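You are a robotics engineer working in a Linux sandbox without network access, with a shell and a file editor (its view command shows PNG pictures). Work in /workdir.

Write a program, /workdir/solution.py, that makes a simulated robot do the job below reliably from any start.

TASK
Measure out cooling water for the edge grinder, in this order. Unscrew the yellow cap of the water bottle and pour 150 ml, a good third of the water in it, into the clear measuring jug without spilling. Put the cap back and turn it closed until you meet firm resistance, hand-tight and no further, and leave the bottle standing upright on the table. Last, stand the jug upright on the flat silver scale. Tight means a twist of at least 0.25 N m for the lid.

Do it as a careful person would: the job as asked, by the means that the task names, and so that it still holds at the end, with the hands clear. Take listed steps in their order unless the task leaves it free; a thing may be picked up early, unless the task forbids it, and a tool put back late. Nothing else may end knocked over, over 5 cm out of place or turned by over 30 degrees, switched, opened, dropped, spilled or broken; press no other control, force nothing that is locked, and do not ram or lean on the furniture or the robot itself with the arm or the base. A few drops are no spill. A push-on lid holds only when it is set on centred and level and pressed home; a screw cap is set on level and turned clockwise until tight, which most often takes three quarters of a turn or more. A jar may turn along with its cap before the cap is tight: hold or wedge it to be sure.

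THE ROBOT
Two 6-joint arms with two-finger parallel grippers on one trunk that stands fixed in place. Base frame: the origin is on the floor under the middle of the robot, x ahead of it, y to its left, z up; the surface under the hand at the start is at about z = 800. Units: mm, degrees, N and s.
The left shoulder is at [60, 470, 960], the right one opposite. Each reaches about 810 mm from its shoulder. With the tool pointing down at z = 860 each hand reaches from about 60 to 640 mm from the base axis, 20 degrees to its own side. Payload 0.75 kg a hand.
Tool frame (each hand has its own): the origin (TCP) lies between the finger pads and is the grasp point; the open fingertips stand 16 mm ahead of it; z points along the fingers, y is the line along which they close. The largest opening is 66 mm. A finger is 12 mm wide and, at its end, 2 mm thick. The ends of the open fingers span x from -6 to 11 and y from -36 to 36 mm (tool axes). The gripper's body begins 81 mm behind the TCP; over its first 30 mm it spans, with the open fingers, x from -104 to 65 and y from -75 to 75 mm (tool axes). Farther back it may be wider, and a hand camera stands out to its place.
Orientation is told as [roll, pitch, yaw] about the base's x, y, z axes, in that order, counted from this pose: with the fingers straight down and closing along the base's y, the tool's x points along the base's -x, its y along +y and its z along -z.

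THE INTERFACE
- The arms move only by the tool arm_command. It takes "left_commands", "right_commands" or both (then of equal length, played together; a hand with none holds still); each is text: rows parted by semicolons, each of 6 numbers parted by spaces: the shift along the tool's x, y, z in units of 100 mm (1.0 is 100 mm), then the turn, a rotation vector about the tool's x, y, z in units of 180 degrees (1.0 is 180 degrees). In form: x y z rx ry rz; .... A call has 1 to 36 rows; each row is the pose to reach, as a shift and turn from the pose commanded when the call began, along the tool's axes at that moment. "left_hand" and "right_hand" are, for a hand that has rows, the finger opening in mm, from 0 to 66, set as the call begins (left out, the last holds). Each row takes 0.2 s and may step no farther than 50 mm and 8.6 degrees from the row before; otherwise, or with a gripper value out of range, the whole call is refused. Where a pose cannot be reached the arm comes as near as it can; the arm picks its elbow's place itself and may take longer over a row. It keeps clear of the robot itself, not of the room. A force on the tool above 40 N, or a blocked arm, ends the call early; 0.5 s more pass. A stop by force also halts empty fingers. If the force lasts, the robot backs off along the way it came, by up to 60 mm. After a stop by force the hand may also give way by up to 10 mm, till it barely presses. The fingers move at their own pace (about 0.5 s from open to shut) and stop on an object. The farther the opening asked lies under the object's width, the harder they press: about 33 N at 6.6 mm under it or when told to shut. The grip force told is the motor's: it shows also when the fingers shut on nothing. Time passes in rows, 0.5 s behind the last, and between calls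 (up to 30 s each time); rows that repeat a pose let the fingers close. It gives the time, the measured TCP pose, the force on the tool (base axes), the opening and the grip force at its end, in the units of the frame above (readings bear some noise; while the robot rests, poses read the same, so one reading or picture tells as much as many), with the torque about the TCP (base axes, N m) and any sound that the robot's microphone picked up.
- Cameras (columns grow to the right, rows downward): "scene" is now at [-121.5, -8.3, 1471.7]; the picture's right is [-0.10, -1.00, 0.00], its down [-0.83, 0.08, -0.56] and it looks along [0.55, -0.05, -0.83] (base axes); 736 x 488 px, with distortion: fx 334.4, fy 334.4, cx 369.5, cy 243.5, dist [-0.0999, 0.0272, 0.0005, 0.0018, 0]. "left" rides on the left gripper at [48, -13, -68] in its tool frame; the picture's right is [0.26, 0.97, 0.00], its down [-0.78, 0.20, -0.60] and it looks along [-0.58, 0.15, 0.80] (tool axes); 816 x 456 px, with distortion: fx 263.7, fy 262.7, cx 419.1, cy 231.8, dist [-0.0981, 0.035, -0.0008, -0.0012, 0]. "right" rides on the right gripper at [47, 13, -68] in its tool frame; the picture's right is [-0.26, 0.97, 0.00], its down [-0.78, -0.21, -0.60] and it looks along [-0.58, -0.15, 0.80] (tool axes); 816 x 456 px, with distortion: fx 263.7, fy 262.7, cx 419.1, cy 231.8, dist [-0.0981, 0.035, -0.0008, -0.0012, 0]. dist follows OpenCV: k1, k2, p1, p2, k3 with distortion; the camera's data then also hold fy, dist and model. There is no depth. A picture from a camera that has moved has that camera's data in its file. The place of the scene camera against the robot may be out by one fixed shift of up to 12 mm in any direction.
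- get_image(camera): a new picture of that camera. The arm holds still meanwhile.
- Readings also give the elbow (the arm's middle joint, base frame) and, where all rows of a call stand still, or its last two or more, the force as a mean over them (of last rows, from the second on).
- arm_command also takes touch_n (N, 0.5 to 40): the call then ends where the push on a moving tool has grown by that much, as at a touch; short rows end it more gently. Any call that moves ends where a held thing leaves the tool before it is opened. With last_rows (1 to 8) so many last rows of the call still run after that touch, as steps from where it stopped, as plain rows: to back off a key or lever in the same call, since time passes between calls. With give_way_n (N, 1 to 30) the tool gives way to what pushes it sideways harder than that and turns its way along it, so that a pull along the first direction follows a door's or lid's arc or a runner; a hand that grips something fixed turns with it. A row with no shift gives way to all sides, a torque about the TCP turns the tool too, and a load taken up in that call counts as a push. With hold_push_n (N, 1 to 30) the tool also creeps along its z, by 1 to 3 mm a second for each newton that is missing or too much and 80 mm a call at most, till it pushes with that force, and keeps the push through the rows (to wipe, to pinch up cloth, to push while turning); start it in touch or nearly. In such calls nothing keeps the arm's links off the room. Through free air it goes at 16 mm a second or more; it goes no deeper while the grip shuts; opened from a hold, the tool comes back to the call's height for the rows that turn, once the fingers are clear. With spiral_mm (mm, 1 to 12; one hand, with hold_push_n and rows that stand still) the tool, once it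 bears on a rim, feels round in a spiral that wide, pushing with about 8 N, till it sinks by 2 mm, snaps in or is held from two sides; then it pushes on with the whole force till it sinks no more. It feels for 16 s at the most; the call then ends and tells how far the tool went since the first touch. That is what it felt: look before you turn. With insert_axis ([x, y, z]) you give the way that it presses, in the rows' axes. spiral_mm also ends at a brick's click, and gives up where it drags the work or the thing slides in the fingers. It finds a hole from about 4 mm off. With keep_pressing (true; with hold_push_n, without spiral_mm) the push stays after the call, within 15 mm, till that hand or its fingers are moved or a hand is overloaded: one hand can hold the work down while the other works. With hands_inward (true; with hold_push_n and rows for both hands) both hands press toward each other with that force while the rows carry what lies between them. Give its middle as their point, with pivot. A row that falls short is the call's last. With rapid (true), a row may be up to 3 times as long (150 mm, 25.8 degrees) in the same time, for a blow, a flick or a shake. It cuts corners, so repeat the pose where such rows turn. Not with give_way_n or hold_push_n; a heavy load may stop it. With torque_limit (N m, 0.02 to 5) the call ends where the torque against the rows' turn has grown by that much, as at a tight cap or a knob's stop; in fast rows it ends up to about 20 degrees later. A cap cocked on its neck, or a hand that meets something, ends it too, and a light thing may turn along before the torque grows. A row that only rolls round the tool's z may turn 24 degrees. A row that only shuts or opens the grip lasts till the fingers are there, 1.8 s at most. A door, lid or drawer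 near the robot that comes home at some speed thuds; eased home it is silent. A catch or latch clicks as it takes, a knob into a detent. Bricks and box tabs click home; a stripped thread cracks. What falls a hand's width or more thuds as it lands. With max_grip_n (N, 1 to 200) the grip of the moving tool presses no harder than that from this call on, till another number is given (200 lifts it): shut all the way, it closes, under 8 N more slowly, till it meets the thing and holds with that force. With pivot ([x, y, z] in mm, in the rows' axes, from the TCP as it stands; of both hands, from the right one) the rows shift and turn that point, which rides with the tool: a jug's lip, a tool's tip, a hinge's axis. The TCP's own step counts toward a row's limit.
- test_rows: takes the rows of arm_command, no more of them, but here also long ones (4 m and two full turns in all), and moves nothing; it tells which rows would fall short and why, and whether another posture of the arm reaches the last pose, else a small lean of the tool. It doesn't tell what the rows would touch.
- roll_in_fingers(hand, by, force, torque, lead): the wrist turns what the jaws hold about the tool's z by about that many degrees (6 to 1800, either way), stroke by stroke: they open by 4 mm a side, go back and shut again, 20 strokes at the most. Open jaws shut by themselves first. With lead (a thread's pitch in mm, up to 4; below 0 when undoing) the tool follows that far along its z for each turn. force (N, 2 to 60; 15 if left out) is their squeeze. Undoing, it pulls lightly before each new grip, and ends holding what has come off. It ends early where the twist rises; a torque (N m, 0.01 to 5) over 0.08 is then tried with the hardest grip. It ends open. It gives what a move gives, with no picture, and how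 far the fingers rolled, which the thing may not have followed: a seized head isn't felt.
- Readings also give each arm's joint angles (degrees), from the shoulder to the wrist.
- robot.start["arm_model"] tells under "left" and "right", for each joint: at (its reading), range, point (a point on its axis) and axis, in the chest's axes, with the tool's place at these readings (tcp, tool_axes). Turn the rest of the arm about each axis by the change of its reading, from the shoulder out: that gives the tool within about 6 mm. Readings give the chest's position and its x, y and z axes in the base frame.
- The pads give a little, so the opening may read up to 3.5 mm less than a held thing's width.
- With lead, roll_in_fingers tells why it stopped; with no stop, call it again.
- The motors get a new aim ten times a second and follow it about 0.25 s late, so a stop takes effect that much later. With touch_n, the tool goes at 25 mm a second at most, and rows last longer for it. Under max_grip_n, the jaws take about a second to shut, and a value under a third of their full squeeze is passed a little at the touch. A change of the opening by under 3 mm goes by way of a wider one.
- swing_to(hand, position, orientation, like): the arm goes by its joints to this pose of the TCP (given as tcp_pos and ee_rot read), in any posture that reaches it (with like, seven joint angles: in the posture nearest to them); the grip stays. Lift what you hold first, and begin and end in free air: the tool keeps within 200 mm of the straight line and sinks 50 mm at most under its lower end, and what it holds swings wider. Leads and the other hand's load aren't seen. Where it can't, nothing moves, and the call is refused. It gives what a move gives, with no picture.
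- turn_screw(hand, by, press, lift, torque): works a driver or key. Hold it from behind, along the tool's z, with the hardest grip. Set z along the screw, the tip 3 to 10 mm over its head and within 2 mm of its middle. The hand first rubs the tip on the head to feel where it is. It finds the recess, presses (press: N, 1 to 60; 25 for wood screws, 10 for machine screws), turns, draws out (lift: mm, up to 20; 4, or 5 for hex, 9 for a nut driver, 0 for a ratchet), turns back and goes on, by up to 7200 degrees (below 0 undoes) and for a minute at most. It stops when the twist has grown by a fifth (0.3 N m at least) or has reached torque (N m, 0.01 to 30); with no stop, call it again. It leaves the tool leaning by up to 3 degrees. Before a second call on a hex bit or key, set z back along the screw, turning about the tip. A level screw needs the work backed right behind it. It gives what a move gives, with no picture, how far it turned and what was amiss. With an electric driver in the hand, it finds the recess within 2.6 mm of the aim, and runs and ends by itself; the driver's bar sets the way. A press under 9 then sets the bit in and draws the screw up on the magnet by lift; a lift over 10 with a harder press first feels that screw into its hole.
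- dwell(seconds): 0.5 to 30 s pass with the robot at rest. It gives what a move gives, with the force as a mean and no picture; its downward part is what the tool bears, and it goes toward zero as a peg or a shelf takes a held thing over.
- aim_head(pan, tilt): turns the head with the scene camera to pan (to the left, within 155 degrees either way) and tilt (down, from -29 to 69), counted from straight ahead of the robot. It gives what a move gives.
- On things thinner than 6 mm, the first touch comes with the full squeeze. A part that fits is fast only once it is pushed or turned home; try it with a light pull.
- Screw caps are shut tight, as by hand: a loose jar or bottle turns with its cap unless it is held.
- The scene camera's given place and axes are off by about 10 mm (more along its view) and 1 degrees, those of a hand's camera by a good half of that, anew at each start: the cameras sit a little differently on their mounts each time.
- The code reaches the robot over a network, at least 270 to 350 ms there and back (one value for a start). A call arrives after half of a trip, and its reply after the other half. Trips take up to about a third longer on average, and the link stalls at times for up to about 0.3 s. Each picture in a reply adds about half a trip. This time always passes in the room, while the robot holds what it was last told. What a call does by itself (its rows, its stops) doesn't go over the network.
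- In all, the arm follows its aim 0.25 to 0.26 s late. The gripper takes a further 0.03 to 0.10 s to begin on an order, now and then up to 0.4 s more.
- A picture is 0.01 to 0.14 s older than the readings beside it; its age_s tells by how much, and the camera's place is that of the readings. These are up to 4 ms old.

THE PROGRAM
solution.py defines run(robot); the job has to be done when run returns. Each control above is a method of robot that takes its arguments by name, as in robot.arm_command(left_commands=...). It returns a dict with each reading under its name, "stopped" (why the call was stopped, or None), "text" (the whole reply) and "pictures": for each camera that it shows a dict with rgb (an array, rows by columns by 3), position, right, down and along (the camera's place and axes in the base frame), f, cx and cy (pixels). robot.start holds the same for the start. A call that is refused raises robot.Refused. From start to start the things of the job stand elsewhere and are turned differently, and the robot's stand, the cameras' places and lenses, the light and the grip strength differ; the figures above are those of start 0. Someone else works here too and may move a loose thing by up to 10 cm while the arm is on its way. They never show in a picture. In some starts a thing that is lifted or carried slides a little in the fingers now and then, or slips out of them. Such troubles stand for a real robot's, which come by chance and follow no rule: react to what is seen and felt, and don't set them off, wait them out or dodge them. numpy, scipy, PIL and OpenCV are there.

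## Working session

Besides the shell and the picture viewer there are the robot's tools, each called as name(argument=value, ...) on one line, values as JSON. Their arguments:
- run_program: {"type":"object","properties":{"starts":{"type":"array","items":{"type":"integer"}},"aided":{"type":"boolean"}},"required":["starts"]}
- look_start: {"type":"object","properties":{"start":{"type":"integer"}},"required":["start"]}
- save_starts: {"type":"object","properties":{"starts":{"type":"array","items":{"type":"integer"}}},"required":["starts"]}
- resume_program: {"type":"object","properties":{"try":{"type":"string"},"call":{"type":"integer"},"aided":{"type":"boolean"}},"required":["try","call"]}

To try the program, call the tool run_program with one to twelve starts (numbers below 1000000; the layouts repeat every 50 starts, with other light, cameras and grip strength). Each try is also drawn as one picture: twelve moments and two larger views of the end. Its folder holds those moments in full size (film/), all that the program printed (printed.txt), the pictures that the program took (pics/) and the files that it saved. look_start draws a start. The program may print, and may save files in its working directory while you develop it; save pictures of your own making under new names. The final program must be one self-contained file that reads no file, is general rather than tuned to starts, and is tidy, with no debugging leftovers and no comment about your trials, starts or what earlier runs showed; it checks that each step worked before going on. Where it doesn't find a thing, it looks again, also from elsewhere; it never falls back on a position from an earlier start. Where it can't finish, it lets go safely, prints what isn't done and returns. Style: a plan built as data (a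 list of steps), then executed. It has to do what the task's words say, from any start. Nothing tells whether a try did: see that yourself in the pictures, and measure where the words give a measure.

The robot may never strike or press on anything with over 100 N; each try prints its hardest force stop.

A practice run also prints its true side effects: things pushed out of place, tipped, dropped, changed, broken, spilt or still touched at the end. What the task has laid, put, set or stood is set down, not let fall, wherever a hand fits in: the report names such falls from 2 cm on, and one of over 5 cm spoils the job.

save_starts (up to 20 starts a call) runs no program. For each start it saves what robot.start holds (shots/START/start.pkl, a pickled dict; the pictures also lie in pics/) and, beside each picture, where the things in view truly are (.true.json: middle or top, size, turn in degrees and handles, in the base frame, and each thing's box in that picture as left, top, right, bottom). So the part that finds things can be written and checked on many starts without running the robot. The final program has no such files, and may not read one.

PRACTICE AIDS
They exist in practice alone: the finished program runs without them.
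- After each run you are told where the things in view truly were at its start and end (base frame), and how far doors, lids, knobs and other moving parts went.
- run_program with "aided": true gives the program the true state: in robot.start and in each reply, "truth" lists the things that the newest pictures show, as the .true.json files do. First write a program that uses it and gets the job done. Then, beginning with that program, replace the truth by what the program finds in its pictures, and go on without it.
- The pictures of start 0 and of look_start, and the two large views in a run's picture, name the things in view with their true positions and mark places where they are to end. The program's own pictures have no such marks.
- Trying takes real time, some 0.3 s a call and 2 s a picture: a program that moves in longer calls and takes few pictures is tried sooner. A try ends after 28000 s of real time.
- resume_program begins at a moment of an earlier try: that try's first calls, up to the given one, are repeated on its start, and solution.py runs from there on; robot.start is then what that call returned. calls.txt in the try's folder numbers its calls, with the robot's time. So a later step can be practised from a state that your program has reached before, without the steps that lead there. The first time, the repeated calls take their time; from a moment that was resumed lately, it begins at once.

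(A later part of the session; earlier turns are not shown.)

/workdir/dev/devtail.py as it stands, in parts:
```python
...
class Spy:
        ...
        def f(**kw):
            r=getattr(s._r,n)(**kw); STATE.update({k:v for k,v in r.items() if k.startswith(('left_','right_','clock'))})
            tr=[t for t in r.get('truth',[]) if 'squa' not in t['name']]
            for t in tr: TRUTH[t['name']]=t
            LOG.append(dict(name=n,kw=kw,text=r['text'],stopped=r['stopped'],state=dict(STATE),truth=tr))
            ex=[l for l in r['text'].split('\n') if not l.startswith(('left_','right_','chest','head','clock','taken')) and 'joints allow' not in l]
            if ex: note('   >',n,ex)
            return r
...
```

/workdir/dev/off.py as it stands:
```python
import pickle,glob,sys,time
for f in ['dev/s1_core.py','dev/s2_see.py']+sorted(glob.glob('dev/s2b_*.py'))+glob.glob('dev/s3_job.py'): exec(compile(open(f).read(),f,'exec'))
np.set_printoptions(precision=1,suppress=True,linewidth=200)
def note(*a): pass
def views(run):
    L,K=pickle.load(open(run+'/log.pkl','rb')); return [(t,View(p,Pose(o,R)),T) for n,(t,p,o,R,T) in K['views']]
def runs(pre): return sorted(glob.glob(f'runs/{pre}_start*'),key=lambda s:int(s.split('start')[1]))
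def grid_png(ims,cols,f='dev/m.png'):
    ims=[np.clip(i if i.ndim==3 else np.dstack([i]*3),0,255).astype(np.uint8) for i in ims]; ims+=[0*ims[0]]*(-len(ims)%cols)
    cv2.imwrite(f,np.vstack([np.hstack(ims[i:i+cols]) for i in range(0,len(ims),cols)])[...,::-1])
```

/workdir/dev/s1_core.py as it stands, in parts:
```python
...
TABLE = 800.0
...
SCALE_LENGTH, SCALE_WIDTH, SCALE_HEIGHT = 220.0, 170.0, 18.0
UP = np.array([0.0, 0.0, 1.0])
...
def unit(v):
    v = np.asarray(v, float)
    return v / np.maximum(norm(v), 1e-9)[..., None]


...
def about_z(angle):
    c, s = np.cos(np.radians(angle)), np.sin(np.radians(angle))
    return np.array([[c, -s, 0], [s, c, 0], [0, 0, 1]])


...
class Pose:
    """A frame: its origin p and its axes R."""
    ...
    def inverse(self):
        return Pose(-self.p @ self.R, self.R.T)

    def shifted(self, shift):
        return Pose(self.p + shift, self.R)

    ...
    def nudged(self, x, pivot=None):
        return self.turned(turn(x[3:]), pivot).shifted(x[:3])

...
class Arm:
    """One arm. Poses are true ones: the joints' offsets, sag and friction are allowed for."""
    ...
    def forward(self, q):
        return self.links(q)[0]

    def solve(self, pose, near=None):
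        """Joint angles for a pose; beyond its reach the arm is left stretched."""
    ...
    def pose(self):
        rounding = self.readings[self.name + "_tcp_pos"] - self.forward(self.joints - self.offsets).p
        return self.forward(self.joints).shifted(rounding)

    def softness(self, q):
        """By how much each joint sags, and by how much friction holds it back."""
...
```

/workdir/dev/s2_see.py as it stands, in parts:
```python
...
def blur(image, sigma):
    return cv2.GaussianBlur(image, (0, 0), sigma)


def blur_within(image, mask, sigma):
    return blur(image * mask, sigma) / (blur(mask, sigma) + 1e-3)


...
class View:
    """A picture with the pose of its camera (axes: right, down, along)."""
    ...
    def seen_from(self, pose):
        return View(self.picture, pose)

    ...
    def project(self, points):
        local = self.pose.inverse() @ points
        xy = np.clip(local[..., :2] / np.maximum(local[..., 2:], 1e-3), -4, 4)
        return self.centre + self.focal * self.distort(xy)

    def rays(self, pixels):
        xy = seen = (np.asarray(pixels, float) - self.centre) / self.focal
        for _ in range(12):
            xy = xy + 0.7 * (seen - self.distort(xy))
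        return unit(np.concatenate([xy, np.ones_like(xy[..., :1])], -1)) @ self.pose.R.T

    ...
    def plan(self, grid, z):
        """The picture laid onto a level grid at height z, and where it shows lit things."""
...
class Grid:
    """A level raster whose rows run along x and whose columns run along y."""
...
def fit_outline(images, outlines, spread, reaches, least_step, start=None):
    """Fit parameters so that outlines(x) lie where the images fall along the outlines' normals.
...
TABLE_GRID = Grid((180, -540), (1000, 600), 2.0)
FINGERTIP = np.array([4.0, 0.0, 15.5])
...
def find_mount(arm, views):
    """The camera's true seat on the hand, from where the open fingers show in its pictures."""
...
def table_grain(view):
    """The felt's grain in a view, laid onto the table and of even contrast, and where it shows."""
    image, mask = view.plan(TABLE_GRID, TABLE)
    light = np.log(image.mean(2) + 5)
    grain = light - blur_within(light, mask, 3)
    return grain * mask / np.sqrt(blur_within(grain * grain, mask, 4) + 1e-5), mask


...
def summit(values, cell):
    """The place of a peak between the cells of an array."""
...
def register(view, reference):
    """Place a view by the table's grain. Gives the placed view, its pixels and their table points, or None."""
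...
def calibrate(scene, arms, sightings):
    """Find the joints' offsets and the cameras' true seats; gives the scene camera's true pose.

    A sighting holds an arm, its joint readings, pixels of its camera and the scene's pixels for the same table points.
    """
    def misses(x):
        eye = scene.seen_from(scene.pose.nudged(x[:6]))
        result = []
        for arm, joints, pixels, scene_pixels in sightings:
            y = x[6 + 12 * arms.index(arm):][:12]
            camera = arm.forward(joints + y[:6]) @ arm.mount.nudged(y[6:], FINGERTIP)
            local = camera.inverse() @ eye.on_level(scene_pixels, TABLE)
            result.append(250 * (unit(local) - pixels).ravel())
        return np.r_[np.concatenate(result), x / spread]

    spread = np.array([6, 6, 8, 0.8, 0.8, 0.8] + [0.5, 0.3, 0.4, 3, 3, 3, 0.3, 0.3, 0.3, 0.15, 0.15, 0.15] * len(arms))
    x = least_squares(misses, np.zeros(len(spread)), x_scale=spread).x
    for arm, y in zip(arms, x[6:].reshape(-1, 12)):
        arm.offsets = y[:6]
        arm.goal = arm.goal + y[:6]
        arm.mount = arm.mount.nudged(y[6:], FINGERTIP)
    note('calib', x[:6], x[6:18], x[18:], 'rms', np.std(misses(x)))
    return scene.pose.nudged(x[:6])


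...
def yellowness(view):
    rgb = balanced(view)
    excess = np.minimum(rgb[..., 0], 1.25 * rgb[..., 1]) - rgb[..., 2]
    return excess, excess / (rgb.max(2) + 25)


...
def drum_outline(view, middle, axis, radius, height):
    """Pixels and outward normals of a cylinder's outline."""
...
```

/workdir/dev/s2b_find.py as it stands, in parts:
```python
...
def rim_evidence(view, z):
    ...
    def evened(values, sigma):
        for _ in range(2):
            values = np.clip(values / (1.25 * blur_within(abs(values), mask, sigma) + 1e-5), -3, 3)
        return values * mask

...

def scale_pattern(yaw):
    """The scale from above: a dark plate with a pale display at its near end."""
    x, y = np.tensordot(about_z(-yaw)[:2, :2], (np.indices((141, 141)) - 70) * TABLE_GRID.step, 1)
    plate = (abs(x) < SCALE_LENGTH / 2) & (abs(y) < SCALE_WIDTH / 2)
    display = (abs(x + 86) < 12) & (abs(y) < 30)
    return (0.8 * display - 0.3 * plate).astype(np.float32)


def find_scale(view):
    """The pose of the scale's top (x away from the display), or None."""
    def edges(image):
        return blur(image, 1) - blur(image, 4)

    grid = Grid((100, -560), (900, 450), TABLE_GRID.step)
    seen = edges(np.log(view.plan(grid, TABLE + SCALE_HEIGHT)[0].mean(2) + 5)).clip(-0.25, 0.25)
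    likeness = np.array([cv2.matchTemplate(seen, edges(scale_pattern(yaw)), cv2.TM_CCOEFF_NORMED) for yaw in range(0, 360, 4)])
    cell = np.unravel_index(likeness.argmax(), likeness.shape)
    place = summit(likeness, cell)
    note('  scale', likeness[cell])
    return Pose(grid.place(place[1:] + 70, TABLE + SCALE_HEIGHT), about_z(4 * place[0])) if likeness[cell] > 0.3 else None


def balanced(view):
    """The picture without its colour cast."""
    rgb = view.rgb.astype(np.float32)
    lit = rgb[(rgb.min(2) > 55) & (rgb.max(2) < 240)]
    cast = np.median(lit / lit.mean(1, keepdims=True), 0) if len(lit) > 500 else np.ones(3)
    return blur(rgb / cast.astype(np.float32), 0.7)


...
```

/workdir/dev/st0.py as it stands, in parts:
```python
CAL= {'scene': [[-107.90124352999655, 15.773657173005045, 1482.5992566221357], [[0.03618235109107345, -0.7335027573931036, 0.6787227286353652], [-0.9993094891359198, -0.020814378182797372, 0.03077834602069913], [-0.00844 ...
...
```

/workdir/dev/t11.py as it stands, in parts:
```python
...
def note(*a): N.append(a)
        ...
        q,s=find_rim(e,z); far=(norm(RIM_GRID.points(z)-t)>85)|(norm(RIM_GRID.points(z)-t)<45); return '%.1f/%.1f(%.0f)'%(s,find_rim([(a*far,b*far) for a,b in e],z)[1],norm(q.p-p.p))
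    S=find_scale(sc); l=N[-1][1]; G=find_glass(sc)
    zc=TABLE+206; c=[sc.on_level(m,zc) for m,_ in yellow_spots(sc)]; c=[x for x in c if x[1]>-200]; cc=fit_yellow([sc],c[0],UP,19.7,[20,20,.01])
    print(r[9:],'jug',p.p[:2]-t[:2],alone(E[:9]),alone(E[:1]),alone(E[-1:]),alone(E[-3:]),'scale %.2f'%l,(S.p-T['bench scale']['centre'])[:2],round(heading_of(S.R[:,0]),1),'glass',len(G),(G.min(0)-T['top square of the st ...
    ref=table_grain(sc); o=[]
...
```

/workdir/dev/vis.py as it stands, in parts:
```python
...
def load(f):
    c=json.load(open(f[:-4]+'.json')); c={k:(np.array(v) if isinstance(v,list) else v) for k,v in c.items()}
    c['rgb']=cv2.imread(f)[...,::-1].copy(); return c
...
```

```bash
cd /workdir && sed -i "s/T\['top square of the stack'\]\['centre'\]/np.add(T['bench scale']['centre'],[235,506,0])/g" dev/t11.py && python3 dev/t11.py
```

```text
start1 jug [ 3.3 -0.3] 3.7/1.8(0) 2.8/2.6(1) 2.9/2.7(1) 4.0/3.4(2) scale 0.33 [-15.5 -12. ] -0.2 glass 41 [-70. -46.] [95. 44.] cap 1 [2.3 1.2] 0.77
      1.6/0.2 1.9/0.2 0.9/0.1 1.0/0.1 2.3/0.2 2.8/0.3 2.0/0.2 2.3/0.3 2.4/0.2 2.5/0.2 3.3/0.1
start2 jug [3.8 1.3] 2.3/1.7(0) 3.4/2.9(1) 3.3/2.9(0) 3.3/3.3(1) scale 0.34 [-12.2 -10.7] 0.3 glass 50 [-65. -46.] [85. 44.] cap 1 [4.5 0.6] 0.7
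      1.2/0.1 1.4/0.2 1.3/0.1 0.8/0.1 1.3/0.1 1.9/0.2 0.9/0.1 1.4/0.2 1.5/0.2 1.0/0.2 0.7/0.2
start3 jug [0.2 0.8] 3.0/1.7(0) 3.1/2.7(1) 3.2/2.8(1) 3.3/2.7(2) scale 0.33 [-16.8  -8.2] -1.0 glass 82 [-65. -51.] [85. 54.] cap 1 [-1.2  1. ] 0.72
      4.9/0.5 2.2/0.3 1.5/0.4 2.3/0.3 1.0/0.1 2.7/0.3 2.9/0.4 2.0/0.3 2.1/0.4 2.2/0.3 1.4/0.3 1.9/0.2 2.1/0.2
start5 jug [ 4.3 11.1] 3.1/1.9(0) 4.1/2.9(1) 3.8/3.0(1) 4.3/2.6(1) scale 0.36 [-7.8 -2. ] 0.3 glass 80 [-65. -36.] [85. 69.] cap 1 [-2.4  5.4] 0.6
      1.9/0.1 3.0/0.4 3.2/0.4 2.2/0.2 3.5/0.3 5.1/0.6 6.4/0.7 4.5/0.5 5.4/0.5 5.1/0.5 4.7/0.5 4.1/0.5 3.9/0.5 3.6/0.5 3.3/0.4
start6 jug [ 5.4 -1.1] 3.3/1.9(0) 3.3/2.8(0) 3.1/2.7(0) 3.1/2.1(0) scale 0.38 [-92.3 529.2] -0.5 glass 80 [-65. -46.] [100.  59.] cap 1 [ 6.1 -2. ] 0.87
      1.3/0.2 1.0/0.2 0.7/0.1 0.8/0.1 1.1/0.1 1.0/0.1 1.0/0.1 0.7/0.1 1.5/0.2 0.9/0.2 1.1/0.2 1.0/0.2 0.7/0.1 0.9/0.1 1.1/0.1
start7 jug [ 4.3 -0.7] 3.5/2.0(0) 2.7/2.7(327) 2.8/2.8(379) 3.4/2.6(2) scale 0.33 [ -9.6 -11.3] 0.2 glass 72 [-70. -56.] [95. 49.] cap 1 [ 2.2 -3.3] 0.65
      1.1/0.1 2.1/0.4 3.6/0.7 1.4/0.3 0.5/0.1 1.5/0.2 2.7/0.4 1.4/0.2 2.3/0.3 1.5/0.2 1.2/0.2 1.5/0.4 1.2/0.2 1.1/0.2 1.2/0.2
start9 jug [-1.7  2.6] 3.0/1.7(0) 2.5/2.4(1) 2.4/2.4(0) 3.7/2.4(1) scale 0.35 [-17.2  -8. ] -0.2 glass 42 [-65. -41.] [85. 49.] cap 1 [-1.6  2.1] 0.7
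      0.9/0.1 1.4/0.2 0.6/0.2 0.9/0.2 1.4/0.2 1.2/0.1 1.3/0.2 0.7/0.1 1.8/0.1 1.4/0.3 1.5/0.3 1.0/0.1 1.8/0.3 1.1/0.1 0.9/0.2
start11 jug [ 3.6 -0.5] 3.4/2.1(0) 3.0/3.1(358) 3.4/3.5(338) 4.3/2.8(2) scale 0.33 [-14.  -10.8] -0.6 glass 68 [-65. -51.] [85. 54.] cap 1 [2.7 0. ] 0.88
      4.1/0.6 3.8/0.4 3.9/0.6 3.8/0.5 3.2/0.3 2.0/0.2 3.1/0.4 2.5/0.3 2.6/0.3 2.1/0.2 1.9/0.2 2.5/0.3 2.9/0.2
start13 jug [ 5.3 -3.1] 3.5/1.9(0) 2.7/2.8(1) 3.1/3.2(264) 5.1/3.0(1) scale 0.35 [-13.4 -12.5] -1.0 glass 70 [-55. -56.] [95. 49.] cap 1 [ 6.4 -1.7] 0.8
      3.9/0.2 2.6/0.3 4.4/0.5 1.8/0.3 2.3/0.2 1.5/0.2 2.3/0.4 1.6/0.1 3.2/0.3 2.7/0.5 1.4/0.4 2.6/0.3 3.4/0.3
start18 jug [-3.8  2.6] 2.5/1.7(0) 3.4/2.7(1) 3.6/2.8(1) 3.0/2.9(1) scale 0.34 [-14.2  -6.7] 0.7 glass 63 [-65. -41.] [85. 64.] cap 1 [-4.4  2.4] 0.6
      2.4/0.1 2.6/0.2 1.3/0.2 1.5/0.1 1.6/0.2 2.5/0.3 3.8/0.6 2.2/0.3 4.3/0.7 4.0/0.6 3.8/0.5 3.1/0.6 2.9/0.4 3.6/0.4
```

```bash
cd /workdir && sed -i 's|return blur(image \* mask, sigma) / (blur(mask, sigma) + 1e-3)|return blur(image * mask, sigma) / np.maximum(blur(mask, sigma), 1e-3)|' dev/s2_see.py && cat > dev/t12.py <<'E'
exec(open('dev/off.py').read())
from multiprocessing import Pool
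def prep(r):
    LOG,K=pickle.load(open(r+'/log.pkl','rb')); V=views(r); St=[l['state'] for l in LOG if l['name']=='get_image' and l['kw']['camera']!='scene']
    sc=V[0][1]; ref=table_grain(sc); out=[]; M={}
    for n in('left','right'): a=Arm(None,St[0],n); M[n]=find_mount(a,[v for t,v,_ in V if t==n]); M[n]=(M[n].p,M[n].R)
    for (tag,v,_),st in zip(V[1:-1],St):
        n='left' if tag=='left' else 'right'; a=Arm(None,st,n); g=register(v,ref)
        if g: k=np.linspace(0,len(g[1])-1,40).astype(int); out.append((n,a.solve(a.pose,a.joints),g[0].rays(g[1][k])@g[0].pose.R,sc.rays(sc.project(g[2][k]))@sc.pose.R,len(g[1])))
    s0=View(sc.picture).pose
    return r,out,M,(s0.p,s0.R)
if __name__=='__main__':
    pickle.dump(Pool(4).map(prep,runs('010')),open('dev/cal010.pkl','wb'))
E
nproc; OMP_NUM_THREADS=1 python3 dev/t12.py; cat > dev/t13.py <<'E'
exec(open('dev/off.py').read())
from multiprocessing import Pool
D=pickle.load(open('dev/cal010.pkl','rb')); rd=pickle.load(open('runs/010_start1/log.pkl','rb'))[0][0]['state']; arms={n:Arm(None,rd,n) for n in('left','right')}
def fit(a):
    (r,S,M,s0),opt=a; e=1e-4
    per=[1.5,.5,.7,3,3,3]+[opt.get('mp',.3)]*3+[opt.get('mr',.15)]*3+[opt.get('f',e)]+[opt.get('sh',e)]*3
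    spread=np.array([6,6,8,.8,.8,.8,opt.get('fs',e),opt.get('tz',e)]+per*2+[opt.get('flex',e)]*4)
    def mis(x):
        eye=Pose(*s0).nudged(x[:6]); res=[]
        for n,q,ray,sr,_ in S:
            y=x[8+16*(n=='right'):][:16]; A=arms[n]; q=q+y[:6]
            if 'flex' in opt: q=q+np.r_[0,x[-4:],0]*A.softness(q)[0]
            cam=(A.forward(q)@Pose(*M[n]).nudged(y[6:12],FINGERTIP)).shifted(y[13:16]); d=(sr*[1,1,1+x[6]])@eye.R.T; P=eye.p+d*(TABLE+x[7]-eye.p[2])/d[:,2:]
            res.append(250*(unit(cam.inverse()@P)-unit(ray*[1,1,1+y[12]])).ravel())
        return np.concatenate(res)
    x=least_squares(lambda x:np.r_[mis(x)/.3,x/spread],np.zeros(len(spread)),x_scale=spread).x
    return mis(x).std(),x
if __name__=='__main__':
  for opt in[{},{'mp':5,'mr':1},{'mr':1},{'f':.02},{'fs':.02},{'tz':10},{'sh':5},{'flex':1}]:
    R=Pool(4).map(fit,[(d,opt) for d in D]); print(opt,[round(float(r[0]),2) for r in R])
E
OMP_NUM_THREADS=1 python3 dev/t13.py
```

```text
2
{} [0.18, 0.16, 0.24, 0.27, 0.16, 0.23, 0.19, 0.19, 0.28, 0.23]
{'mp': 5, 'mr': 1} [0.18, 0.16, 0.24, 0.27, 0.16, 0.23, 0.19, 0.19, 0.27, 0.23]
{'mr': 1} [0.18, 0.16, 0.24, 0.27, 0.16, 0.23, 0.19, 0.19, 0.28, 0.23]
{'f': 0.02} [0.18, 0.16, 0.24, 0.27, 0.16, 0.23, 0.19, 0.19, 0.27, 0.23]
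{'fs': 0.02} [0.18, 0.16, 0.24, 0.27, 0.16, 0.23, 0.19, 0.19, 0.27, 0.23]
{'tz': 10} [0.18, 0.16, 0.24, 0.27, 0.16, 0.23, 0.19, 0.19, 0.27, 0.2]
{'sh': 5} [0.16, 0.16, 0.24, 0.27, 0.16, 0.22, 0.18, 0.18, 0.26, 0.19]
{'flex': 1} [0.17, 0.15, 0.23, 0.27, 0.16, 0.22, 0.18, 0.19, 0.26, 0.21]
```

```bash
cd /workdir && python3 - <<'E'
s=open('dev/s2_see.py').read()
s=s.replace("[0.5, 0.3, 0.4, 3, 3, 3, 0.3, 0.3, 0.3, 0.15, 0.15, 0.15]","[1.5, 0.5, 0.7, 3, 3, 3, 0.2, 0.2, 0.2, 0.12, 0.12, 0.12]")
s=s.replace("result.append(250 * (unit(local) - pixels).ravel())","result.append(800 * (unit(local) - rays).ravel())").replace("for arm, joints, pixels, scene_pixels in sightings","for arm, joints, rays, scene_pixels in sightings").replace("its joint readings, pixels of its camera and","its joint readings, rays of its camera and")
open('dev/s2_see.py','w').write(s)
s=open('dev/s2b_find.py').read()
s=s.replace("""            values = np.clip(values / (1.25 * blur_within(abs(values), mask, sigma) + 1e-5), -3, 3)
        return values * mask""","""            values = np.clip(values / (1.25 * blur_within(abs(values), mask, sigma) + 1e-5), -3, 3)
        return (values - blur_within(values, mask, sigma)) * mask""")
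open('dev/s2b_find.py','w').write(s)
E
cat > dev/t14.py <<'E'
exec(open('dev/off.py').read())
V=views('runs/010_start1'); sc=V[0][1]
e=lambda i:blur(i,1)-blur(i,4)
g=Grid((440-140,-90-140),(440+142,-90+142),2.); a=e(np.log(sc.plan(g,818)[0].mean(2)+5)); b=e(scale_pattern(0))
grid_png([cv2.resize(128+500*x,None,fx=3,fy=3) for x in(a,b)],2)
E
python3 dev/t14.py
```

```text
(no output)
```

View /workdir/dev/m.png

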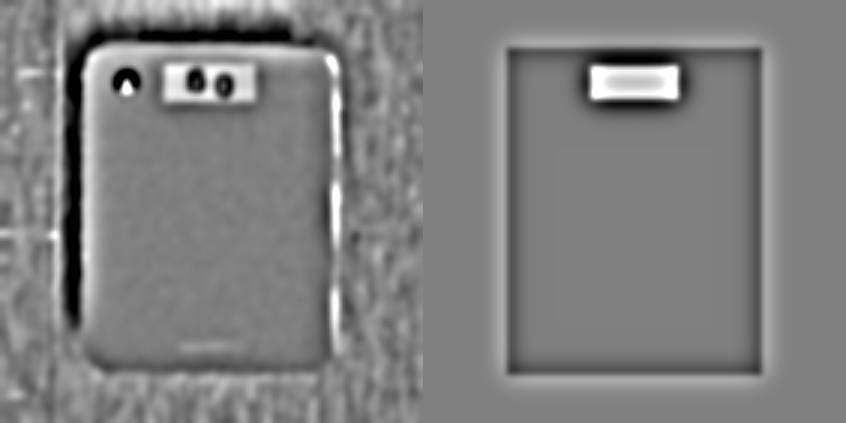

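```bash
cd /workdir && python3 - <<'E'
s=open('dev/s2b_find.py').read()
a=s.index("def scale_pattern"); b=s.index("def balanced")
s=s[:a]+'''def scale_pattern(yaw):
    """Where the scale shows edges from above: round its smooth plate, at its display and at its button."""
    x, y = np.tensordot(about_z(-yaw)[:2, :2], (np.indices((141, 141)) - 70) * TABLE_GRID.step, 1)
    outside = np.maximum(abs(x) - SCALE_LENGTH / 2, abs(y) - SCALE_WIDTH / 2)
    controls = (abs(x + 86) < 13) & (abs(y) < 32) | (np.hypot(x + 86, y + 55) < 10)
    return blur(np.float32(np.maximum(0.5 * (outside > 0), controls | (abs(outside) < 4))), 1.5)


def find_scale(view):
    """The pose of the scale's top (x away from the display), or None."""
    grid = Grid((100, -560), (900, 450), TABLE_GRID.step)
    light = np.log(view.plan(grid, TABLE + SCALE_HEIGHT)[0].mean(2) + 5)
    edges = np.log(blur(abs(blur(light, 0.7) - blur(light, 2)), 1.5).clip(0.003, 0.04))
    likeness = np.array([cv2.matchTemplate(edges, scale_pattern(yaw), cv2.TM_CCOEFF_NORMED) for yaw in range(0, 360, 4)])
    cell = np.unravel_index(likeness.argmax(), likeness.shape)
    place = summit(likeness, cell)
    note('  scale', likeness[cell], likeness[30:60].max())
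    return Pose(grid.place(place[1:] + 70, TABLE + SCALE_HEIGHT), about_z(4 * place[0])) if likeness[cell] > 0.55 else None


'''+s[b:]
open('dev/s2b_find.py','w').write(s)
E
sed -i '/ref=table_grain(sc); o=/,$d' dev/t11.py; sed -i "s/l=N\[-1\]\[1\]/l=N[-1][1:3]/; s/'scale %.2f'%l/'scale %.2f %.2f'%l/; s/,'glass'.*$/)/" dev/t11.py; python3 dev/t11.py
```

```text
start1 jug [ 3.3 -0.3] 21.1/7.3(0) 6.7/6.4(1) 6.7/6.8(1) 14.1/5.9(2) scale 0.79 0.73 [ 0.1 -3.1] -2.3
start2 jug [3.8 1.3] 14.9/6.1(0) 8.2/6.0(1) 8.0/6.0(0) 11.5/6.4(1) scale 0.81 0.75 [ 2.1 -0.9] -2.1
start3 jug [0.1 0.8] 20.4/5.6(0) 8.5/7.2(1) 8.5/7.2(1) 14.0/6.5(2) scale 0.79 0.73 [-2.2 -0.5] -0.8
start5 jug [ 4.3 11.1] 19.2/6.1(0) 10.4/6.9(1) 9.0/7.0(1) 17.4/6.1(1) scale 0.81 0.75 [6.9 5.5] 2.2
start6 jug [ 5.4 -1.1] 19.6/5.8(0) 8.8/7.5(0) 8.0/6.7(0) 17.1/5.7(0) scale 0.81 0.75 [ 2.3 -3.6] -2.0
start7 jug [ 4.2 -0.7] 23.7/5.4(0) 6.4/5.6(1) 5.9/5.7(1) 11.5/5.2(2) scale 0.74 0.68 [ 4.5 -2.5] -0.4
start9 jug [-1.7  2.6] 21.6/5.8(0) 7.1/6.0(1) 6.3/5.8(0) 17.5/5.8(1) scale 0.73 0.67 [-1.4 -0.5] -1.6
start11 jug [ 3.6 -0.6] 19.3/6.1(0) 6.2/6.2(358) 6.5/6.6(338) 14.8/5.9(2) scale 0.63 0.54 [ 0.2 -3.6] -2.7
start13 jug [ 5.3 -3.1] 20.0/6.5(0) 6.2/6.3(478) 6.5/6.5(480) 16.3/6.2(1) scale 0.75 0.68 [ 2.4 -4.8] -3.0
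start18 jug [-3.8  2.6] 19.1/5.6(0) 9.2/6.6(1) 9.0/6.1(1) 10.2/7.3(1) scale 0.75 0.68 [-0.4  2.9] -1.0
```

```bash
cd /workdir
cat > dev/t15.py <<'E'
exec(open('dev/off.py').read()); exec(open('dev/st0.py').read()); import json
def pic(f):
    c=json.load(open(f[:-4]+'.json')); c['rgb']=cv2.imread(f)[...,::-1].copy(); return c
def hv(run,call,f,n='right'):
    L,K=pickle.load(open(f'runs/{run}/log.pkl','rb')); l=L[call-1]; a=Arm(None,l['state'],n); o,p,M=map(np.array,CAL[n]); a.offsets=o
    b=Arm(None,l['state'],'left'); b.offsets=np.array(CAL['left'][0]); return View(pic(f'runs/{run}/pics/{f}_{n}.png'),a.pose@Pose(p,M)),b.pose
if __name__=='__main__':
  W=[hv('007_start0',55,'071'),hv('007_start0',61,'079'),hv('007_start0',63,'081'),hv('008_start0',3,'089')]
  V=[v.seen_from(v.pose.shifted(W[2][1].p-l.p)) for v,l in W]; c=np.array([292,-86,1118.]); I=[yellowness(v)[0] for v in V]
  for zs in(5,.01):
    o=lambda x:[drum_outline(v,c+x[:3],UP,15.3+x[3],19+x[4]) for v in V]
    x,sh=fit_outline(I,o,np.array([5,5,zs,2,2]),(14,7,3,3),12); print(c+x[:3],15.3+x[3],19+x[4],sh)
  ims=[]
  for v,(p,n) in zip(V,o(x)):
    m=(v.project(c)-70).astype(int); im=cv2.resize(v.rgb[m[1]:m[1]+140,m[0]:m[0]+140],None,fx=3,fy=3)
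    for q in p: cv2.circle(im,tuple(((q-m)*3+1).round().astype(int)),1,(255,0,0),-1)
    ims.append(im)
  grid_png(ims,4)
E
python3 dev/t15.py
```

```text
[ 290.1  -88.1 1117.7] 15.517664551212995 16.16751395635529 0.7208333333333333
[ 290.1  -88.1 1118. ] 15.603256621379803 15.607263991163936 0.7333333333333333
```

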